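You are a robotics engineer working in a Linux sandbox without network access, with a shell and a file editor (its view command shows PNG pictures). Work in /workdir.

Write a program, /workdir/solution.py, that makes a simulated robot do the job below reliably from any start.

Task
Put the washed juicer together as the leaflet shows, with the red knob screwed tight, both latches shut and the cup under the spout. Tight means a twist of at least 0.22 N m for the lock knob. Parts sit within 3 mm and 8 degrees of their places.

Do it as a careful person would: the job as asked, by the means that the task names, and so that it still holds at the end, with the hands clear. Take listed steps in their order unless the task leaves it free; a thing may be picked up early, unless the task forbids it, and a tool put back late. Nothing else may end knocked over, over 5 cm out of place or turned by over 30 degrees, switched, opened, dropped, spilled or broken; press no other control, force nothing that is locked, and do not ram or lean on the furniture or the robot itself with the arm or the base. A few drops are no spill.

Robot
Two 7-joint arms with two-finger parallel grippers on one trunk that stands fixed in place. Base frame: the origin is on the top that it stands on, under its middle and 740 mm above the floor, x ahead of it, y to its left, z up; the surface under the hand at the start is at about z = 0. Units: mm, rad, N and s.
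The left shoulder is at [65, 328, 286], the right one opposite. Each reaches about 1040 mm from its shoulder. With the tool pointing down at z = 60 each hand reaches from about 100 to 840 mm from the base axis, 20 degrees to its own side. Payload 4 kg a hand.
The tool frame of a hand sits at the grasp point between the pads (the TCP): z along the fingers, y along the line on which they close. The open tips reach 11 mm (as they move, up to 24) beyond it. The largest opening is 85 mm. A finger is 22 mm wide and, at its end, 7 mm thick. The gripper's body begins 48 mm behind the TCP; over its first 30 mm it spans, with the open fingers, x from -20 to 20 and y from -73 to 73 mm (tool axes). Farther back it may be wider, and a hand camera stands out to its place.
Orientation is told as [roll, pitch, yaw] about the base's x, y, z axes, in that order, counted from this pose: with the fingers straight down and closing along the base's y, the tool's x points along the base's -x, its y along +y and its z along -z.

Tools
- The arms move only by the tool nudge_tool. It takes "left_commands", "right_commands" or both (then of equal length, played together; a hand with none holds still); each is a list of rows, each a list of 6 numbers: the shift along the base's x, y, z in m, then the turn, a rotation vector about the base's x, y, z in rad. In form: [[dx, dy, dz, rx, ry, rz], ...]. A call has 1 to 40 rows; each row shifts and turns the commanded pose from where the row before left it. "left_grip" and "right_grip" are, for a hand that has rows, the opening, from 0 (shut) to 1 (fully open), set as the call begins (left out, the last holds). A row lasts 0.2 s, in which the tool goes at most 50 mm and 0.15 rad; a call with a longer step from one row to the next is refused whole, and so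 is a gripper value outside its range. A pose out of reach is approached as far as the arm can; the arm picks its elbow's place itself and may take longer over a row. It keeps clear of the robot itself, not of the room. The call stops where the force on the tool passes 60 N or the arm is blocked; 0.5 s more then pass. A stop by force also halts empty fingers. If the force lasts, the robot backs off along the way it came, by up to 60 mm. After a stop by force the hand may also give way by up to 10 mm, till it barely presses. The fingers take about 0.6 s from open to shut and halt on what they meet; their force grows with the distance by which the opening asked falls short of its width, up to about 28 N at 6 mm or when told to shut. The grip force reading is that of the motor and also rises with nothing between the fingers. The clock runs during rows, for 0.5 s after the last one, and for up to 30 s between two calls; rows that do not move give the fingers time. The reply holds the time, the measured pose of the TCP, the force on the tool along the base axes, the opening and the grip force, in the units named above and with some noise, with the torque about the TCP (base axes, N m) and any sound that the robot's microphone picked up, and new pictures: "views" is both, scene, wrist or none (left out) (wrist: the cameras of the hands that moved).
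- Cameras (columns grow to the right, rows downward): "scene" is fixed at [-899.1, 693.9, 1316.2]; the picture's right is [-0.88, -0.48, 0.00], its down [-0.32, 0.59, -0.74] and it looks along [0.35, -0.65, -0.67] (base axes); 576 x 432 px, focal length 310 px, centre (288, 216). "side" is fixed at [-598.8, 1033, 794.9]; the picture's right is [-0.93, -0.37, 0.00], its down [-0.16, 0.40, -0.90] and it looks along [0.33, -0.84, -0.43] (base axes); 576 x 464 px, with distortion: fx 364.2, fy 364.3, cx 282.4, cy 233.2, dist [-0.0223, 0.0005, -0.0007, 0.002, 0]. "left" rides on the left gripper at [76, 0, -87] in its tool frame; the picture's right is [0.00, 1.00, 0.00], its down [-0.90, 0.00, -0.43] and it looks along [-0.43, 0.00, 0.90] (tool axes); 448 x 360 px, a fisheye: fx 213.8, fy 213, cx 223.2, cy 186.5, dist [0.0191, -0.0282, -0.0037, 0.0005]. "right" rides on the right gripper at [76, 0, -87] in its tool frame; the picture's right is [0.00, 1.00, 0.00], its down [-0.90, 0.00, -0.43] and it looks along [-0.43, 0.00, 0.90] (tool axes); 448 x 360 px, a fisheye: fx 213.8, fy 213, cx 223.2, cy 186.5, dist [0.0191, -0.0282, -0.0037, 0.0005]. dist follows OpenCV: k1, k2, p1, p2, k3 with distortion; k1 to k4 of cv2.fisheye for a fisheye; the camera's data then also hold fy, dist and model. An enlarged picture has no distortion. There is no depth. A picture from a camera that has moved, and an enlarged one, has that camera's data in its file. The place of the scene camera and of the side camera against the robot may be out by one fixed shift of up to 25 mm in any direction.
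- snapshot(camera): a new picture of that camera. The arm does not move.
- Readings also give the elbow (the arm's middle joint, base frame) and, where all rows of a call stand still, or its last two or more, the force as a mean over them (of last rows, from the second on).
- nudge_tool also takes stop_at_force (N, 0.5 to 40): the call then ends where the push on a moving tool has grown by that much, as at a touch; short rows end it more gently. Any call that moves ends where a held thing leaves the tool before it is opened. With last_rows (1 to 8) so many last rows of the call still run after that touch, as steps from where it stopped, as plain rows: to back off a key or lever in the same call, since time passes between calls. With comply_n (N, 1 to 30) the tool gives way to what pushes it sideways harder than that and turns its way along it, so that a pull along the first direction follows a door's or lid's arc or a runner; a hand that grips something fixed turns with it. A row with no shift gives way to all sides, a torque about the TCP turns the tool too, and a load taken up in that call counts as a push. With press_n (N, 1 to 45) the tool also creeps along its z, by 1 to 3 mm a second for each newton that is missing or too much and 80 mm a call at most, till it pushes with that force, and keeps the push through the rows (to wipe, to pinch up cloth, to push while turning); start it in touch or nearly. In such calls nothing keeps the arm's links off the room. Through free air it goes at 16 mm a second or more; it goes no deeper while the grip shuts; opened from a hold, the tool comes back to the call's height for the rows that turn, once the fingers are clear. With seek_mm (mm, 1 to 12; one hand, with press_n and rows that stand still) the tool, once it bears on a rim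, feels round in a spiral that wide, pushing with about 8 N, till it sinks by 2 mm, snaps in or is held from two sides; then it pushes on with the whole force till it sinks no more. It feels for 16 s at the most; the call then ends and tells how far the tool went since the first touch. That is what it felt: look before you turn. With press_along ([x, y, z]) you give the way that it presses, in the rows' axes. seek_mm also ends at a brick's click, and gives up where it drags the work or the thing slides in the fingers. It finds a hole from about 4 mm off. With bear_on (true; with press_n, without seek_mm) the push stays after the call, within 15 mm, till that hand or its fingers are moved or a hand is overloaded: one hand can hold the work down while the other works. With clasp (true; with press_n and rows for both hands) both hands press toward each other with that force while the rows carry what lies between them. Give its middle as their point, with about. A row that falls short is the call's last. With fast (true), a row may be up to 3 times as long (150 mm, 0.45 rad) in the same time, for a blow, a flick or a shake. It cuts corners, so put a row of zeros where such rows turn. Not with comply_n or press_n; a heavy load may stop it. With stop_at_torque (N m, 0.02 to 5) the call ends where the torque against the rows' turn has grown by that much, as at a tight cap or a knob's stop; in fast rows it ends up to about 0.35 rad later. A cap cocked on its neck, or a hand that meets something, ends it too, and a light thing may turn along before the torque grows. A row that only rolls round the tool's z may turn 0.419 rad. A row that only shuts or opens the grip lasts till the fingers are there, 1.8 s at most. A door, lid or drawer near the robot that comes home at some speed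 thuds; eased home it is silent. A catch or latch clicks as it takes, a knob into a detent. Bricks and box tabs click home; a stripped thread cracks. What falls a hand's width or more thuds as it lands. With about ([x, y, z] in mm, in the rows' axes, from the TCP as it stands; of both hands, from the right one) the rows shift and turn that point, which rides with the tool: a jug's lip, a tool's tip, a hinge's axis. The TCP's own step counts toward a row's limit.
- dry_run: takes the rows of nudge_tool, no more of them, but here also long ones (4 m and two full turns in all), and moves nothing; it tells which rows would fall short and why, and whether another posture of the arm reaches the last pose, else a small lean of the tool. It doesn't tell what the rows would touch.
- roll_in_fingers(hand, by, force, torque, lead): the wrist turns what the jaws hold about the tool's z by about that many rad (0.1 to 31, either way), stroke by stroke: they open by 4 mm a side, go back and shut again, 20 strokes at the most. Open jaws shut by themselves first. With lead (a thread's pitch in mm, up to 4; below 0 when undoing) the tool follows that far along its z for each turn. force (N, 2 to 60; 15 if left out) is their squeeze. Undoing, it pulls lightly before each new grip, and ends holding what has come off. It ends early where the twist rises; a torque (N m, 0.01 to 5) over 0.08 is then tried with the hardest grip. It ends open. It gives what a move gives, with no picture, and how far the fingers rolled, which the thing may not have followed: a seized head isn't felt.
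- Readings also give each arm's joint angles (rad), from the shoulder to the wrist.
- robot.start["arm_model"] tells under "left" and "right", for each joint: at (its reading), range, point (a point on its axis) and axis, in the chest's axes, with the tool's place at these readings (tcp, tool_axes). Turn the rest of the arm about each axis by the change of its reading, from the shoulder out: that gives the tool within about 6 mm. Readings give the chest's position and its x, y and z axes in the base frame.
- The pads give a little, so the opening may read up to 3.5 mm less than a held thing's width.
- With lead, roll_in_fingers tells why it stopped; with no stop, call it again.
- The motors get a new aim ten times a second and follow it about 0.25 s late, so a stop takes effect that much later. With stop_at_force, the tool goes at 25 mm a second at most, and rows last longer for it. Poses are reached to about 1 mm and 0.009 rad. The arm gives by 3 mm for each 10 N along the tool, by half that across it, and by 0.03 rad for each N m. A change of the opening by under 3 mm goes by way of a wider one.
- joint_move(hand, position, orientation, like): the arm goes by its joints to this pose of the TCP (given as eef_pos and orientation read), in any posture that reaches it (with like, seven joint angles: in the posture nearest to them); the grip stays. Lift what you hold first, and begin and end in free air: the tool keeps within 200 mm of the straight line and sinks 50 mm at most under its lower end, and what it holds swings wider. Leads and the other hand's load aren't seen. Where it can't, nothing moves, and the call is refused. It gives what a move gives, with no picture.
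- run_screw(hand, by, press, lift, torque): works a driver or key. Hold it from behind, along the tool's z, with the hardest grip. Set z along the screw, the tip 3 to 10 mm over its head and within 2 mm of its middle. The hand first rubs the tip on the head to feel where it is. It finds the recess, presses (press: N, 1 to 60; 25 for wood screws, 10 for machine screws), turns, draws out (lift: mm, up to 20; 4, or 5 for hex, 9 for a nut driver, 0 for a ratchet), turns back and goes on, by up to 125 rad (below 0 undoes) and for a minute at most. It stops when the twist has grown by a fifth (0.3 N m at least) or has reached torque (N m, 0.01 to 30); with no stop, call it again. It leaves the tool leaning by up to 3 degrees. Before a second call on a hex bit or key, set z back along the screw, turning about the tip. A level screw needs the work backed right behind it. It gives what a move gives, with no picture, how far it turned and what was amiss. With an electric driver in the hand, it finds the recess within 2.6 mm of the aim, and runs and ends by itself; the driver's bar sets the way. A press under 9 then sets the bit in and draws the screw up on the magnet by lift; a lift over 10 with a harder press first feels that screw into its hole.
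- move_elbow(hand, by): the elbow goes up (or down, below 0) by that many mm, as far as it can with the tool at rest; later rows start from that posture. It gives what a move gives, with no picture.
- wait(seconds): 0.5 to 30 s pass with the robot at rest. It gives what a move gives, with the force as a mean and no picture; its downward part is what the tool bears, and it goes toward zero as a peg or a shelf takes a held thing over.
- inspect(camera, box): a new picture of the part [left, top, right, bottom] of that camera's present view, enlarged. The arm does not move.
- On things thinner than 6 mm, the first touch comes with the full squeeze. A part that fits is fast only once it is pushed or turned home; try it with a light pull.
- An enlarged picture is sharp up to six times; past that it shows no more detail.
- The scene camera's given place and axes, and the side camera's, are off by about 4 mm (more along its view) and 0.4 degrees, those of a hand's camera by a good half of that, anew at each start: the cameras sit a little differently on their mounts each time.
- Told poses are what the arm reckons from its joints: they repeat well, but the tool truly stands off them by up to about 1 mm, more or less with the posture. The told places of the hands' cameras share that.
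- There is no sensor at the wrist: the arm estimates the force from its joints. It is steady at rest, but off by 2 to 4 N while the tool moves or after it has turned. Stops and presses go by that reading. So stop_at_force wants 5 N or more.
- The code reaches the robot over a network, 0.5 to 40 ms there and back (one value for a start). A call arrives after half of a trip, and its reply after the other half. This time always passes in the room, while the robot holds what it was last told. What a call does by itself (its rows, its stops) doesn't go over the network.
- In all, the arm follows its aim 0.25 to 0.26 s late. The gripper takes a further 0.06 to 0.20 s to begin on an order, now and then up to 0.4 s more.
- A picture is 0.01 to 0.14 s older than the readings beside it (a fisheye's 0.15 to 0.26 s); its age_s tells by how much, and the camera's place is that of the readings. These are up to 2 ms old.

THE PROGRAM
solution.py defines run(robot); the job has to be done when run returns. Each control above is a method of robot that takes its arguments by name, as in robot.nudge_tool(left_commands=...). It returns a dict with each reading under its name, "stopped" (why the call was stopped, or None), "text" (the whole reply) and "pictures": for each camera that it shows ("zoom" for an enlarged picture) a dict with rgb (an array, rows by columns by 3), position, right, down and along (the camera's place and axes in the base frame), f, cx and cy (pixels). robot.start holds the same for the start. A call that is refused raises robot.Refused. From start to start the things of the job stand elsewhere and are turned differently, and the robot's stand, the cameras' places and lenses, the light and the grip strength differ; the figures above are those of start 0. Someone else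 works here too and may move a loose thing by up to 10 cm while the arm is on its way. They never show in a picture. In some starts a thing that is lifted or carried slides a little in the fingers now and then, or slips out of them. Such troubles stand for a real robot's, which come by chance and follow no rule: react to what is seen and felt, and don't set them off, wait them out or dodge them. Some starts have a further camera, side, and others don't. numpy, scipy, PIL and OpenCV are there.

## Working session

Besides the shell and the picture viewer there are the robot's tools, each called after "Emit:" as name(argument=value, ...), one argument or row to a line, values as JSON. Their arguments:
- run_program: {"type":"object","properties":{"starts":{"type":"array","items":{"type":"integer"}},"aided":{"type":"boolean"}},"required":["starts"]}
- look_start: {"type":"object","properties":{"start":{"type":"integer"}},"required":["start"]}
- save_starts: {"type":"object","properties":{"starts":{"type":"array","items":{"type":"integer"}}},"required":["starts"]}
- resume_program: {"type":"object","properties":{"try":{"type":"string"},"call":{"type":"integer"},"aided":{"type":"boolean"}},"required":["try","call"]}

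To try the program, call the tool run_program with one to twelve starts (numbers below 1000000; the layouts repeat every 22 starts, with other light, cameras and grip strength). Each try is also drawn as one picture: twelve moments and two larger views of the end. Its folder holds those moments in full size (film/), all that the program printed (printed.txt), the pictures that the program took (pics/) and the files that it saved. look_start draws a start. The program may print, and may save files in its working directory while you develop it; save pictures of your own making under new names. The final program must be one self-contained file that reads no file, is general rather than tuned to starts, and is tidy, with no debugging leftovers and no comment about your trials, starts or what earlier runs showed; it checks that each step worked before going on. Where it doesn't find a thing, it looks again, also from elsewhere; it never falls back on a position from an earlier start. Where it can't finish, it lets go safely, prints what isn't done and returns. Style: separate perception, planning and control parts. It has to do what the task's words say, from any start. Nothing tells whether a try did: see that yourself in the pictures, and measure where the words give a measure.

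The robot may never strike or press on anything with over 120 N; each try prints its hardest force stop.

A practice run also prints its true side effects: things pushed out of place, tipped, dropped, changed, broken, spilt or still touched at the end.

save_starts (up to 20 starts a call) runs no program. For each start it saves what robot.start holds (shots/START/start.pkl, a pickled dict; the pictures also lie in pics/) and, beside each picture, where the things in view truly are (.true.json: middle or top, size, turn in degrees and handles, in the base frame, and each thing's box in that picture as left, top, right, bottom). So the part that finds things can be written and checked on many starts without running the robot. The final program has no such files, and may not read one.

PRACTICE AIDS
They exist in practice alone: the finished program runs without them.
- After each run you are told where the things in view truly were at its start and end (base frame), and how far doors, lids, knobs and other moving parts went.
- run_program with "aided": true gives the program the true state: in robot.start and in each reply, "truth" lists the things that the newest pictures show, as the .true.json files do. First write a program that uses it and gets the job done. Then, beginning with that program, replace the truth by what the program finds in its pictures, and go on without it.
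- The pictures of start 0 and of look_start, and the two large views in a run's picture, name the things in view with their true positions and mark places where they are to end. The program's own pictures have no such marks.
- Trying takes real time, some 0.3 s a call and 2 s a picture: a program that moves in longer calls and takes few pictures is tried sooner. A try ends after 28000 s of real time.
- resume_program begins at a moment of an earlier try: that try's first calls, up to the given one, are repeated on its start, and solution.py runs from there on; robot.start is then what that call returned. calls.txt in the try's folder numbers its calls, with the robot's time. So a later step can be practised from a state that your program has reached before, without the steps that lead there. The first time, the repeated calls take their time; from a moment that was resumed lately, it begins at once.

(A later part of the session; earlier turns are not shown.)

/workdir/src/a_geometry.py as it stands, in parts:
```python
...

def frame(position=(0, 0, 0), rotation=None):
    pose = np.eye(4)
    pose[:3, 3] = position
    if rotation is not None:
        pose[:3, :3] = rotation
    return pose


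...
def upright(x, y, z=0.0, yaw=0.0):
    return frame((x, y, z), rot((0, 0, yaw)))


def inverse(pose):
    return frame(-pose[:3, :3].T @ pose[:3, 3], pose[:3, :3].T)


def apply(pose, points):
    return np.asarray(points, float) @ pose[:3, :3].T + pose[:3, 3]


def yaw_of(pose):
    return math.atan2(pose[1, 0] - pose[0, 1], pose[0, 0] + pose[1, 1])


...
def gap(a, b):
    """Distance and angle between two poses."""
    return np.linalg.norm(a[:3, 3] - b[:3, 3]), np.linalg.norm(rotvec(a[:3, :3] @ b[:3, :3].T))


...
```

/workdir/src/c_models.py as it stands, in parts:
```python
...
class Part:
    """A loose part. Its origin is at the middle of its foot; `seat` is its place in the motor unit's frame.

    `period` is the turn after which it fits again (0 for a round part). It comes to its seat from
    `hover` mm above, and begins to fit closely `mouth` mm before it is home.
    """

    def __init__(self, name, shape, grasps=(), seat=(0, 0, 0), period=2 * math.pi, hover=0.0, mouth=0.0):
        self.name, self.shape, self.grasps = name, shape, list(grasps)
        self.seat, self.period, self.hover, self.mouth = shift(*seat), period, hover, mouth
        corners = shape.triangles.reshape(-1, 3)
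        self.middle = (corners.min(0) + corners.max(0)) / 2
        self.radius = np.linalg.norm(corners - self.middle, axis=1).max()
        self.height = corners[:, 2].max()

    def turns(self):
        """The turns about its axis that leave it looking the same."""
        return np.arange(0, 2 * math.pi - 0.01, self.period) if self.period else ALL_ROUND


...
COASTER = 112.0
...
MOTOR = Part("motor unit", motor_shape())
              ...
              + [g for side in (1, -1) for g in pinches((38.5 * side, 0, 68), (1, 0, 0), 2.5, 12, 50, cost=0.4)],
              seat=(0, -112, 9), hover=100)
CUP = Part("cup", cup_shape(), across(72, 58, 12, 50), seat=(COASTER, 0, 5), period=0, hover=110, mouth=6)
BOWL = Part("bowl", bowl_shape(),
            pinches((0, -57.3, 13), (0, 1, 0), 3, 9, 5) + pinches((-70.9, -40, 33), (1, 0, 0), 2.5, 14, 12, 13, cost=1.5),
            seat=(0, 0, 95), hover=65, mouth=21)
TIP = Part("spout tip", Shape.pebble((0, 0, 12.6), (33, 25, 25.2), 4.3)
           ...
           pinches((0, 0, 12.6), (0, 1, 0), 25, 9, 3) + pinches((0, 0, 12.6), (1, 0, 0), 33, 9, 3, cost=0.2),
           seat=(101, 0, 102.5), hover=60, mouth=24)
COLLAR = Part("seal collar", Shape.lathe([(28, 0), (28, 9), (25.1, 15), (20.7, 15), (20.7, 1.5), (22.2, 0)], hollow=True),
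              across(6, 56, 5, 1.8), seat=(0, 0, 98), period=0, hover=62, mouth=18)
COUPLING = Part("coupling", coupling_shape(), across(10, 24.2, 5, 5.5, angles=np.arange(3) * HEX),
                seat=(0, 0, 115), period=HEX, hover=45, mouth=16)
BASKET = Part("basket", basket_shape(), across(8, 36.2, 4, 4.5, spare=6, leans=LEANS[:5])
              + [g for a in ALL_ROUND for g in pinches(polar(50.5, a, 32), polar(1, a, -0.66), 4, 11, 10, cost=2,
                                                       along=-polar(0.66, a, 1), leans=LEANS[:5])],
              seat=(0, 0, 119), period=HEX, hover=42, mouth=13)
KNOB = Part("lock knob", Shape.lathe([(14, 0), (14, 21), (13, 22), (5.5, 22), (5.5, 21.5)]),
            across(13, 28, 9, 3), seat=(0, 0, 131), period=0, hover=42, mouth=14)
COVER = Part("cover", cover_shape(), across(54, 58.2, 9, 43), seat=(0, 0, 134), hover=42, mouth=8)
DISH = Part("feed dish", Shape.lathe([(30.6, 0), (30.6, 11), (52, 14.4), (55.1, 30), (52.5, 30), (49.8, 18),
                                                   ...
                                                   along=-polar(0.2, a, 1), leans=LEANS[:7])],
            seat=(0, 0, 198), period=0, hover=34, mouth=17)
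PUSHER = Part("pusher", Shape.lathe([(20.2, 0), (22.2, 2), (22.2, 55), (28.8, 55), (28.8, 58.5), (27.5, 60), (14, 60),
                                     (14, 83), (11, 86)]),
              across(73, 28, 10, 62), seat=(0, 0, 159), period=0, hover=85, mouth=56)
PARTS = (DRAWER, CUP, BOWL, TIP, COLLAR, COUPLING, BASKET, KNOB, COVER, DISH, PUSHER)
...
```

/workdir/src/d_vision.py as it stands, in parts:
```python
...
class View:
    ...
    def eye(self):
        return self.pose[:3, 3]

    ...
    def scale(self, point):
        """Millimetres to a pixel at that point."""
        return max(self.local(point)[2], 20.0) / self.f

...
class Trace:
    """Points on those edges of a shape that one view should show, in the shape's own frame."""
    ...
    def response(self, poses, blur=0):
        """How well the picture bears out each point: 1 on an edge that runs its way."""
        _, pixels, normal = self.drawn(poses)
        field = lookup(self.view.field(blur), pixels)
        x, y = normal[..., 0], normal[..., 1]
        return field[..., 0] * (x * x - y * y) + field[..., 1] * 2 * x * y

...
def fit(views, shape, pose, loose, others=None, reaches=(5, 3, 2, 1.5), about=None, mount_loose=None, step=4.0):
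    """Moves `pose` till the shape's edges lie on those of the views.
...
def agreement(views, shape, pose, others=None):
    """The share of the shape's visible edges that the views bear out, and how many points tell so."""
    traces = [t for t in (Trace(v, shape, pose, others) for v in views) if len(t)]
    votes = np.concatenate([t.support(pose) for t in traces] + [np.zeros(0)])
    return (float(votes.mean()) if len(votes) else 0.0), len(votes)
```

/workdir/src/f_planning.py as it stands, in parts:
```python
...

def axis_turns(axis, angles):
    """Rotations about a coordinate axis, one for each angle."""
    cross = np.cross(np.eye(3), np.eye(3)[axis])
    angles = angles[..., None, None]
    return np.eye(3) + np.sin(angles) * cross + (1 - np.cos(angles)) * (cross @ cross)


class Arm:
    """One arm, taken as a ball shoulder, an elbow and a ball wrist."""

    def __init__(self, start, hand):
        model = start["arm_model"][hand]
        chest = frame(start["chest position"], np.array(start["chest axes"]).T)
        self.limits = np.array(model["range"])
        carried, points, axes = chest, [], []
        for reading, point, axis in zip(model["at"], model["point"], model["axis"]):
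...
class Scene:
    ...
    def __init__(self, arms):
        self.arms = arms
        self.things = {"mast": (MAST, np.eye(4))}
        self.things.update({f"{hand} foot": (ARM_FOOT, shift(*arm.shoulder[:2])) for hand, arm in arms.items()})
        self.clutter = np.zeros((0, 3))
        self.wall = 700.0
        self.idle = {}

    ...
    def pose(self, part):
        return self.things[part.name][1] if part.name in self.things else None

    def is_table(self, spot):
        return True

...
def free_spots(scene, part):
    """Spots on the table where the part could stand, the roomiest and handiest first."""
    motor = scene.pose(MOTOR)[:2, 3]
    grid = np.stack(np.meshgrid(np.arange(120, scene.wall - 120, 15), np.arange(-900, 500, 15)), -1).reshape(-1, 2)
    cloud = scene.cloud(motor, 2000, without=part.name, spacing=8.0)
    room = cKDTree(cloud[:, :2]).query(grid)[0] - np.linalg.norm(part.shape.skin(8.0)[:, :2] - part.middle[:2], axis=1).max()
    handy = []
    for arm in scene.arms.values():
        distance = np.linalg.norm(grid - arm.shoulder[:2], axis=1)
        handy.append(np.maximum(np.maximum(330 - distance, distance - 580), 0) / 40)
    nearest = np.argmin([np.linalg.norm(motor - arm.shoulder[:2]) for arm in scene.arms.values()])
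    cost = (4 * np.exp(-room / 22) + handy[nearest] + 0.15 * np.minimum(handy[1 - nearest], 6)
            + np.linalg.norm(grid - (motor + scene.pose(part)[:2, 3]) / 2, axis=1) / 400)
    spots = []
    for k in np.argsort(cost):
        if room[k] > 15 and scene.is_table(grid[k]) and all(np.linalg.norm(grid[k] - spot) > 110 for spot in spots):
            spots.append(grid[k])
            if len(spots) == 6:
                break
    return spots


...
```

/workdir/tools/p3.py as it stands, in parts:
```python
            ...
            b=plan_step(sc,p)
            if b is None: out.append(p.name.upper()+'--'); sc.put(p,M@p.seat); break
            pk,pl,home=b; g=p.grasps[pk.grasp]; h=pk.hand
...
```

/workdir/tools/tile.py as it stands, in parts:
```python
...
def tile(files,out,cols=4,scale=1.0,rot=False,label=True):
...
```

```bash
cd /workdir; df -h . | tail -1; python3 - <<'E'
import re
p='src/c_models.py'; s=open(p).read()
s=s.replace('''    """A loose part. Its origin is at the middle of its foot; `seat` is its place in the motor unit's frame.
''','''    """A loose part. Its origin is at the middle of its foot; `seat` is its place in the frame of its `mate`.
''')
s=s.replace('''def __init__(self, name, shape, grasps=(), seat=(0, 0, 0), period=2 * math.pi, hover=0.0, mouth=0.0):
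        self.name, self.shape, self.grasps = name, shape, list(grasps)
''','''def __init__(self, name, shape, grasps=(), mate=None, seat=(0, 0, 0), period=2 * math.pi, hover=0.0, mouth=0.0):
        self.name, self.shape, self.grasps, self.mate = name, shape, list(grasps), mate
''')
s=s.replace("seat=(0, -112, 9)","MOTOR, (0, -112, 9)").replace("seat=(COASTER, 0, 5)","MOTOR, (COASTER, 0, 5)").replace("seat=(0, 0, 95)","MOTOR, (0, 0, 95)")
s=s.replace("seat=(101, 0, 102.5)","BOWL, (101, 0, 7.5)").replace("seat=(0, 0, 98)","MOTOR, (0, 0, 98)").replace("seat=(0, 0, 115)","MOTOR, (0, 0, 115)")
s=s.replace("seat=(0, 0, 119)","COUPLING, (0, 0, 4)").replace("seat=(0, 0, 131)","MOTOR, (0, 0, 131)").replace("seat=(0, 0, 134)","BOWL, (0, 0, 39)")
s=s.replace("seat=(0, 0, 198)","COVER, (0, 0, 64)").replace("seat=(0, 0, 159)","COVER, (0, 0, 25)")
open(p,'w').write(s)
p='src/f_planning.py'; s=open(p).read()
a=s.index('def axis_turns'); b=s.index('class Arm:')
fn=s[a:b]; s=s[:a]+s[b:]
s=s.replace('''    motor = scene.pose(MOTOR)
    mate = scene.pose(COUPLING) if part is BASKET else motor
    seats = [upright(*apply(motor, part.seat[:3, 3]), yaw_of(mate) + a) for a in part.turns()]
''','''    motor = scene.pose(MOTOR)
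    seats = scene.seats(part)
''')
s=s.replace('''    def is_table(self, spot):''','''    def seats(self, part):
        """The poses in which the part is home."""
        seat = self.pose(part.mate) @ part.seat
        return [upright(*seat[:3, 3], yaw_of(seat) + angle) for angle in part.turns()]

    def is_table(self, spot):''')
open(p,'w').write(s)
p='src/a_geometry.py'; s=open(p).read()
s=s.replace('def frame(position',fn+'def frame(position')
open(p,'w').write(s)
p='tools/p3.py'; s=open(p).read(); s=s.replace("M@p.seat","sc.seats(p)[0]"); open(p,'w').write(s)
E
cat > src/e_search.py <<'E'
from d_vision import *

# ======================================================================================
# Perception, part 2: finding a shape near where it is expected
# ======================================================================================


def grid(counts):
    return np.stack(np.meshgrid(*(np.arange(-n, n + 1) for n in counts), indexing="ij"), -1).astype(float)


def likely_poses(views, shape, pose, span, swing, others, about, keep=3):
    """The poses that suit the views best, within `span` mm and `swing` rad in the x-y plane of `about`."""
    traces = [t for t in (Trace(v, shape, pose, others, 5.0, 90) for v in views) if len(t)]
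    if not traces:
        return []
    held = inverse(about) @ pose
    lever = max(np.linalg.norm(apply(held, t.points)[:, :2], axis=1).mean() for t in traces)
    pixel = min(t.view.scale(apply(pose, t.points.mean(0))) for t in traces)

    def poses(moves):
        out = np.tile(np.eye(4), (len(moves), 1, 1))
        out[:, :3, :3], out[:, :2, 3] = axis_turns(2, moves[:, 2] / lever), moves[:, :2]
        return about @ out @ held

    def merit(moves, step):
        chunks = np.array_split(moves, len(moves) // 400 + 1)
        return np.concatenate([sum(t.response(poses(chunk), round(0.45 * step / pixel, 1)).sum(-1) for t in traces)
                               for chunk in chunks])

    step = max(span / 7, swing * lever / 10, 3 * pixel)
    moves = grid([math.ceil(span / step)] * 2 + [math.ceil(swing * lever / step)]) * step
    merits = merit(moves.reshape(-1, 3), step).reshape(moves.shape[:-1])
    peaks = merits == ndimage.maximum_filter(merits, 3)
    best = moves[peaks][np.argsort(-merits[peaks])[:keep]]
    while step > 3 * pixel:
        step /= 2
        around = grid((2, 2, 2 if swing else 0)).reshape(-1, 3) * step
        best = [move + around[merit(move + around, step).argmax()] for move in best]
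    return list(poses(np.array(best)))


Finding = collections.namedtuple("Finding", "pose score points")


def locate(views, shape, pose, span, swing, loose, others=None, about=None):
    """The best fit of the shape around `pose`; see `likely_poses` and `fit`."""
    about = pose if about is None else about
    best = Finding(pose, 0.0, 0)
    for start in likely_poses(views, shape, pose, span, swing, others, about):
        if best.score < 0.7 and (not best.points or gap(start, best.pose)[0] > 1.0):
            found = fit(views, shape, start, loose, others, about=start @ inverse(pose) @ about)
            best = max(best, Finding(found, *agreement(views, shape, found, others)), key=lambda finding: finding.score)
    return best
E
grep -n "stopped\|stop" -i runs/00[3-7]*/printed.txt | head -10; grep -rn "fall short" runs/*/printed.txt | head -5
```

```text
/dev/vda        252G  2.1G   80G   3% /
runs/006_start1/printed.txt:4:1.1502723693847656 {'stopped': None, 'text': "right hand would fall short: row 2, 3 (row 2: the arm would meet the robot's body; short by 184.0 mm and 0.0 rad; no clear posture reaches the last pose from here)", 'right hand would fall short': "row 2, 3 (row 2: the arm would meet the robot's body; short by 184.0 mm and 0.0 rad; no clear posture reaches the last pose from here)", 'truth': [{'name': 'juicer motor unit', 'centre': [357.0, -219.0, 72.0], 'size': [230.0, 231.0, 144.0], 'yaw': 91.0, 'tilt': 0, 'foot_top_z': [0.0, 144.0]}, {'name': 'pulp drawer', 'centre': [-34.0, -448.0, 39.0], 'size': [80.0, 90.0, 78.0], 'yaw': 18.0, 'tilt': 0, 'foot_top_z': [0.0, 78.0], 'handles': [[-24.0, -481.0, 48.0]]}, {'name': 'juice bowl', 'centre': [362.0, -471.0, 23.0], 'size': [180.0, 224.0, 45.0], 'yaw': -94.0, 'tilt': 0, 'foot_top_z': [0.0, 45.0], 'handles':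 [[368.0, -383.0, 36.0]]}, {'name': 'seal collar', 'centre': [183.0, 50.0, 8.0], 'size': [56.0, 56.0, 15.0], 'yaw': -134.0, 'tilt': 0, 'foot_top_z': [0.0, 15.0]}, {'name': 'drive coupling', 'centre': [144.0, -153.0, 8.0], 'size': [38.0, 39.0, 16.0], 'yaw': -87.0, 'tilt': 0, 'foot_top_z': [0.0, 16.0]}, {'name': 'mesh basket', 'centre': [516.0, -22.0, 19.0], 'size': [108.0, 108.0, 38.0], 'yaw': 100.0, 'tilt': 0, 'foot_top_z': [0.0, 38.0], 'handles': [[525.0, -73.0, 34.0]]}, {'name': 'juicer cover', 'centre': [387.0, 194.0, 40.0], 'size': [160.0, 224.0, 80.0], 'yaw': -91.0, 'tilt': 0, 'foot_top_z': [0.0, 80.0], 'handles': [[427.0, 193.0, 56.0]]}, {'name': 'feed dish', 'centre': [312.0, 34.0, 15.0], 'size': [110.0, 110.0, 30.0], 'yaw': -97.0, 'tilt': 0, 'foot_top_z': [0.0, 30.0], 'handles': [[318.0, 86.0, 24.0]]}, {'name': 'food pusher', 'centre': [50.0, 214.0, 43.0], 'size': [58.0, 58.0, 86.0], 'yaw': 162.0, 'tilt': 0, 'foot_top_z': [0.0, 86.0]}, {'name': 'spout tip', 'centre': [172.0, -44.0, 13.0], 'size': [33.0, 25.0, 25.0], 'yaw': -26.0, 'tilt': 0, 'foot_top_z': [0.0, 25.0]}, {'name': 'tasting cup', 'centre': [156.0, -435.0, 40.0], 'size': [57.0, 57.0, 80.0], 'yaw': -41.0, 'tilt': 0, 'foot_top_z': [0.0, 80.0]}, {'name': 'lock knob', 'centre': [79.0, -516.0, 11.0], 'size': [28.0, 28.0, 22.0], 'yaw': 24.0, 'tilt': 0, 'foot_top_z': [0.0, 22.0]}, {'name': 'right lid latch', 'centre': [387.0, -130.0, 106.0], 'handles': [[386.0, -111.0, 135.0]], 'moves': 'turns', 'axis': [-1.0, -0.02, 0.0], 'pivot': [387.0, -164.0, 50.0], 'now': 30.0, 'shut_open': [0.0, 30.0]}, {'name': 'left lid latch', 'centre': [391.0, -363.0, 106.0], 'handles': [[391.0, -382.0, 135.0]], 'moves': 'turns', 'axis': [1.0, 0.02, 0.0], 'pivot': [390.0, -330.0, 50.0], 'now': 30.0, 'shut_open': [0.0, 30.0]}, {'name':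 'juicer leaflet', 'centre': [597.0, -400.0, 133.0], 'size': [420.0, 193.0, 265.0], 'yaw': -90.0, 'tilt': 0, 'foot_top_z': [0.0, 265.0]}], 'pictures': {}}
runs/006_start1/printed.txt:5:0.9947917461395264 {'stopped': None, 'text': 'left hand would fall short: row 1, 2 (row 1: joint 6 at its end (1 is at the shoulder); short by 58.0 mm and 0.0 rad; no clear posture reaches the last pose from here; it does with the tool turned by [-0.367, 0.367, 0.0] rad about the base axes)', 'left hand would fall short': 'row 1, 2 (row 1: joint 6 at its end (1 is at the shoulder); short by 58.0 mm and 0.0 rad; no clear posture reaches the last pose from here; it does with the tool turned by [-0.367, 0.367, 0.0] rad about the base axes)', 'truth': [{'name': 'juicer motor unit', 'centre': [357.0, -219.0, 72.0], 'size': [230.0, 231.0, 144.0], 'yaw': 91.0, 'tilt': 0, 'foot_top_z': [0.0, 144.0]}, {'name': 'pulp drawer', 'centre': [-34.0, -448.0, 39.0], 'size': [80.0, 90.0, 78.0], 'yaw': 18.0, 'tilt': 0, 'foot_top_z': [0.0, 78.0], 'handles': [[-24.0, -481.0, 48.0]]}, {'name': 'juice bowl', 'centre': [362.0, -471.0, 23.0], 'size': [180.0, 224.0, 45.0], 'yaw': -94.0, 'tilt': 0, 'foot_top_z': [0.0, 45.0], 'handles': [[368.0, -383.0, 36.0]]}, {'name': 'seal collar', 'centre': [183.0, 50.0, 8.0], 'size': [56.0, 56.0, 15.0], 'yaw': -134.0, 'tilt': 0, 'foot_top_z': [0.0, 15.0]}, {'name': 'drive coupling', 'centre': [144.0, -153.0, 8.0], 'size': [38.0, 39.0, 16.0], 'yaw': -87.0, 'tilt': 0, 'foot_top_z': [0.0, 16.0]}, {'name': 'mesh basket', 'centre': [516.0, -22.0, 19.0], 'size': [108.0, 108.0, 38.0], 'yaw': 100.0, 'tilt': 0, 'foot_top_z': [0.0, 38.0], 'handles': [[525.0, -73.0, 34.0]]}, {'name': 'juicer cover', 'centre': [387.0, 194.0, 40.0], 'size': [160.0, 224.0, 80.0], 'yaw': -91.0, 'tilt': 0, 'foot_top_z':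 [0.0, 80.0], 'handles': [[427.0, 193.0, 56.0]]}, {'name': 'feed dish', 'centre': [312.0, 34.0, 15.0], 'size': [110.0, 110.0, 30.0], 'yaw': -97.0, 'tilt': 0, 'foot_top_z': [0.0, 30.0], 'handles': [[318.0, 86.0, 24.0]]}, {'name': 'food pusher', 'centre': [50.0, 214.0, 43.0], 'size': [58.0, 58.0, 86.0], 'yaw': 162.0, 'tilt': 0, 'foot_top_z': [0.0, 86.0]}, {'name': 'spout tip', 'centre': [172.0, -44.0, 13.0], 'size': [33.0, 25.0, 25.0], 'yaw': -26.0, 'tilt': 0, 'foot_top_z': [0.0, 25.0]}, {'name': 'tasting cup', 'centre': [156.0, -435.0, 40.0], 'size': [57.0, 57.0, 80.0], 'yaw': -41.0, 'tilt': 0, 'foot_top_z': [0.0, 80.0]}, {'name': 'lock knob', 'centre': [79.0, -516.0, 11.0], 'size': [28.0, 28.0, 22.0], 'yaw': 24.0, 'tilt': 0, 'foot_top_z': [0.0, 22.0]}, {'name': 'right lid latch', 'centre': [387.0, -130.0, 106.0], 'handles': [[386.0, -111.0, 135.0]], 'moves': 'turns', 'axis': [-1.0, -0.02, 0.0], 'pivot': [387.0, -164.0, 50.0], 'now': 30.0, 'shut_open': [0.0, 30.0]}, {'name': 'left lid latch', 'centre': [391.0, -363.0, 106.0], 'handles': [[391.0, -382.0, 135.0]], 'moves': 'turns', 'axis': [1.0, 0.02, 0.0], 'pivot': [390.0, -330.0, 50.0], 'now': 30.0, 'shut_open': [0.0, 30.0]}, {'name': 'juicer leaflet', 'centre': [597.0, -400.0, 133.0], 'size': [420.0, 193.0, 265.0], 'yaw': -90.0, 'tilt': 0, 'foot_top_z': [0.0, 265.0]}], 'pictures': {}}
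runs/006_start1/printed.txt:6:7.985735893249512 {'stopped': None, 'clock': 8.3, 'right_eef_pos': [400.5, -300.1, 350.2], 'right_orientation': [0.0, -0.001, 3.002], 'right_contact_force': [0.8, 1.8, 1.0], 'right_ft_torque': [-0.18, 0.49, -0.64], 'right_width': 85.2, 'right_grip_force': 0.1, 'right_joint angles': [0.166, 0.07, 0.091, 1.646, -0.007, 1.426, -0.213], 'right_elbow': [91.0, -330.0, 706.1], 'chest position': [-0.2, 0.0, 286.0], 'chest axes': [[1.0, 0.0, 0.0], [0.0, 1.0, 0.0], [0.0, 0.0, 1.0]], 'pictures': {}}
runs/006_start1/printed.txt:15:1.7386112213134766 ['stopped', 'text', 'taken', 'truth', 'pictures']
runs/006_start1/printed.txt:16:0.7483489513397217 ['stopped', 'text', '2.44 times; it has an f, cx and cy of its own', 'truth', 'pictures'] 2.44 times; it has an f, cx and cy of its own (448, 448, 3)
runs/006_start1/printed.txt:4:1.1502723693847656 {'stopped': None, 'text': "right hand would fall short: row 2, 3 (row 2: the arm would meet the robot's body; short by 184.0 mm and 0.0 rad; no clear posture reaches the last pose from here)", 'right hand would fall short': "row 2, 3 (row 2: the arm would meet the robot's body; short by 184.0 mm and 0.0 rad; no clear posture reaches the last pose from here)", 'truth': [{'name': 'juicer motor unit', 'centre': [357.0, -219.0, 72.0], 'size': [230.0, 231.0, 144.0], 'yaw': 91.0, 'tilt': 0, 'foot_top_z': [0.0, 144.0]}, {'name': 'pulp drawer', 'centre': [-34.0, -448.0, 39.0], 'size': [80.0, 90.0, 78.0], 'yaw': 18.0, 'tilt': 0, 'foot_top_z': [0.0, 78.0], 'handles': [[-24.0, -481.0, 48.0]]}, {'name': 'juice bowl', 'centre': [362.0, -471.0, 23.0], 'size': [180.0, 224.0, 45.0], 'yaw': -94.0, 'tilt': 0, 'foot_top_z': [0.0, 45.0], 'handles': [[368.0, -383.0, 36.0]]}, {'name': 'seal collar', 'centre': [183.0, 50.0, 8.0], 'size':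 [56.0, 56.0, 15.0], 'yaw': -134.0, 'tilt': 0, 'foot_top_z': [0.0, 15.0]}, {'name': 'drive coupling', 'centre': [144.0, -153.0, 8.0], 'size': [38.0, 39.0, 16.0], 'yaw': -87.0, 'tilt': 0, 'foot_top_z': [0.0, 16.0]}, {'name': 'mesh basket', 'centre': [516.0, -22.0, 19.0], 'size': [108.0, 108.0, 38.0], 'yaw': 100.0, 'tilt': 0, 'foot_top_z': [0.0, 38.0], 'handles': [[525.0, -73.0, 34.0]]}, {'name': 'juicer cover', 'centre': [387.0, 194.0, 40.0], 'size': [160.0, 224.0, 80.0], 'yaw': -91.0, 'tilt': 0, 'foot_top_z': [0.0, 80.0], 'handles': [[427.0, 193.0, 56.0]]}, {'name': 'feed dish', 'centre': [312.0, 34.0, 15.0], 'size': [110.0, 110.0, 30.0], 'yaw': -97.0, 'tilt': 0, 'foot_top_z': [0.0, 30.0], 'handles': [[318.0, 86.0, 24.0]]}, {'name': 'food pusher', 'centre': [50.0, 214.0, 43.0], 'size': [58.0, 58.0, 86.0], 'yaw': 162.0, 'tilt': 0, 'foot_top_z': [0.0, 86.0]}, {'name': 'spout tip', 'centre': [172.0, -44.0, 13.0], 'size': [33.0, 25.0, 25.0], 'yaw': -26.0, 'tilt': 0, 'foot_top_z': [0.0, 25.0]}, {'name': 'tasting cup', 'centre': [156.0, -435.0, 40.0], 'size': [57.0, 57.0, 80.0], 'yaw': -41.0, 'tilt': 0, 'foot_top_z': [0.0, 80.0]}, {'name': 'lock knob', 'centre': [79.0, -516.0, 11.0], 'size': [28.0, 28.0, 22.0], 'yaw': 24.0, 'tilt': 0, 'foot_top_z': [0.0, 22.0]}, {'name': 'right lid latch', 'centre': [387.0, -130.0, 106.0], 'handles': [[386.0, -111.0, 135.0]], 'moves': 'turns', 'axis': [-1.0, -0.02, 0.0], 'pivot': [387.0, -164.0, 50.0], 'now': 30.0, 'shut_open': [0.0, 30.0]}, {'name': 'left lid latch', 'centre': [391.0, -363.0, 106.0], 'handles': [[391.0, -382.0, 135.0]], 'moves': 'turns', 'axis': [1.0, 0.02, 0.0], 'pivot': [390.0, -330.0, 50.0], 'now': 30.0, 'shut_open': [0.0, 30.0]}, {'name': 'juicer leaflet', 'centre': [597.0, -400.0, 133.0], 'size': [420.0, 193.0, 265.0], 'yaw':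 -90.0, 'tilt': 0, 'foot_top_z': [0.0, 265.0]}], 'pictures': {}}
runs/006_start1/printed.txt:5:0.9947917461395264 {'stopped': None, 'text': 'left hand would fall short: row 1, 2 (row 1: joint 6 at its end (1 is at the shoulder); short by 58.0 mm and 0.0 rad; no clear posture reaches the last pose from here; it does with the tool turned by [-0.367, 0.367, 0.0] rad about the base axes)', 'left hand would fall short': 'row 1, 2 (row 1: joint 6 at its end (1 is at the shoulder); short by 58.0 mm and 0.0 rad; no clear posture reaches the last pose from here; it does with the tool turned by [-0.367, 0.367, 0.0] rad about the base axes)', 'truth': [{'name': 'juicer motor unit', 'centre': [357.0, -219.0, 72.0], 'size': [230.0, 231.0, 144.0], 'yaw': 91.0, 'tilt': 0, 'foot_top_z': [0.0, 144.0]}, {'name': 'pulp drawer', 'centre': [-34.0, -448.0, 39.0], 'size': [80.0, 90.0, 78.0], 'yaw': 18.0, 'tilt': 0, 'foot_top_z': [0.0, 78.0], 'handles': [[-24.0, -481.0, 48.0]]}, {'name': 'juice bowl', 'centre': [362.0, -471.0, 23.0], 'size': [180.0, 224.0, 45.0], 'yaw': -94.0, 'tilt': 0, 'foot_top_z': [0.0, 45.0], 'handles': [[368.0, -383.0, 36.0]]}, {'name': 'seal collar', 'centre': [183.0, 50.0, 8.0], 'size': [56.0, 56.0, 15.0], 'yaw': -134.0, 'tilt': 0, 'foot_top_z': [0.0, 15.0]}, {'name': 'drive coupling', 'centre': [144.0, -153.0, 8.0], 'size': [38.0, 39.0, 16.0], 'yaw': -87.0, 'tilt': 0, 'foot_top_z': [0.0, 16.0]}, {'name': 'mesh basket', 'centre': [516.0, -22.0, 19.0], 'size': [108.0, 108.0, 38.0], 'yaw': 100.0, 'tilt': 0, 'foot_top_z': [0.0, 38.0], 'handles': [[525.0, -73.0, 34.0]]}, {'name': 'juicer cover', 'centre': [387.0, 194.0, 40.0], 'size': [160.0, 224.0, 80.0], 'yaw': -91.0, 'tilt': 0, 'foot_top_z': [0.0, 80.0], 'handles': [[427.0, 193.0, 56.0]]}, {'name': 'feed dish', 'centre':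 [312.0, 34.0, 15.0], 'size': [110.0, 110.0, 30.0], 'yaw': -97.0, 'tilt': 0, 'foot_top_z': [0.0, 30.0], 'handles': [[318.0, 86.0, 24.0]]}, {'name': 'food pusher', 'centre': [50.0, 214.0, 43.0], 'size': [58.0, 58.0, 86.0], 'yaw': 162.0, 'tilt': 0, 'foot_top_z': [0.0, 86.0]}, {'name': 'spout tip', 'centre': [172.0, -44.0, 13.0], 'size': [33.0, 25.0, 25.0], 'yaw': -26.0, 'tilt': 0, 'foot_top_z': [0.0, 25.0]}, {'name': 'tasting cup', 'centre': [156.0, -435.0, 40.0], 'size': [57.0, 57.0, 80.0], 'yaw': -41.0, 'tilt': 0, 'foot_top_z': [0.0, 80.0]}, {'name': 'lock knob', 'centre': [79.0, -516.0, 11.0], 'size': [28.0, 28.0, 22.0], 'yaw': 24.0, 'tilt': 0, 'foot_top_z': [0.0, 22.0]}, {'name': 'right lid latch', 'centre': [387.0, -130.0, 106.0], 'handles': [[386.0, -111.0, 135.0]], 'moves': 'turns', 'axis': [-1.0, -0.02, 0.0], 'pivot': [387.0, -164.0, 50.0], 'now': 30.0, 'shut_open': [0.0, 30.0]}, {'name': 'left lid latch', 'centre': [391.0, -363.0, 106.0], 'handles': [[391.0, -382.0, 135.0]], 'moves': 'turns', 'axis': [1.0, 0.02, 0.0], 'pivot': [390.0, -330.0, 50.0], 'now': 30.0, 'shut_open': [0.0, 30.0]}, {'name': 'juicer leaflet', 'centre': [597.0, -400.0, 133.0], 'size': [420.0, 193.0, 265.0], 'yaw': -90.0, 'tilt': 0, 'foot_top_z': [0.0, 265.0]}], 'pictures': {}}
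```

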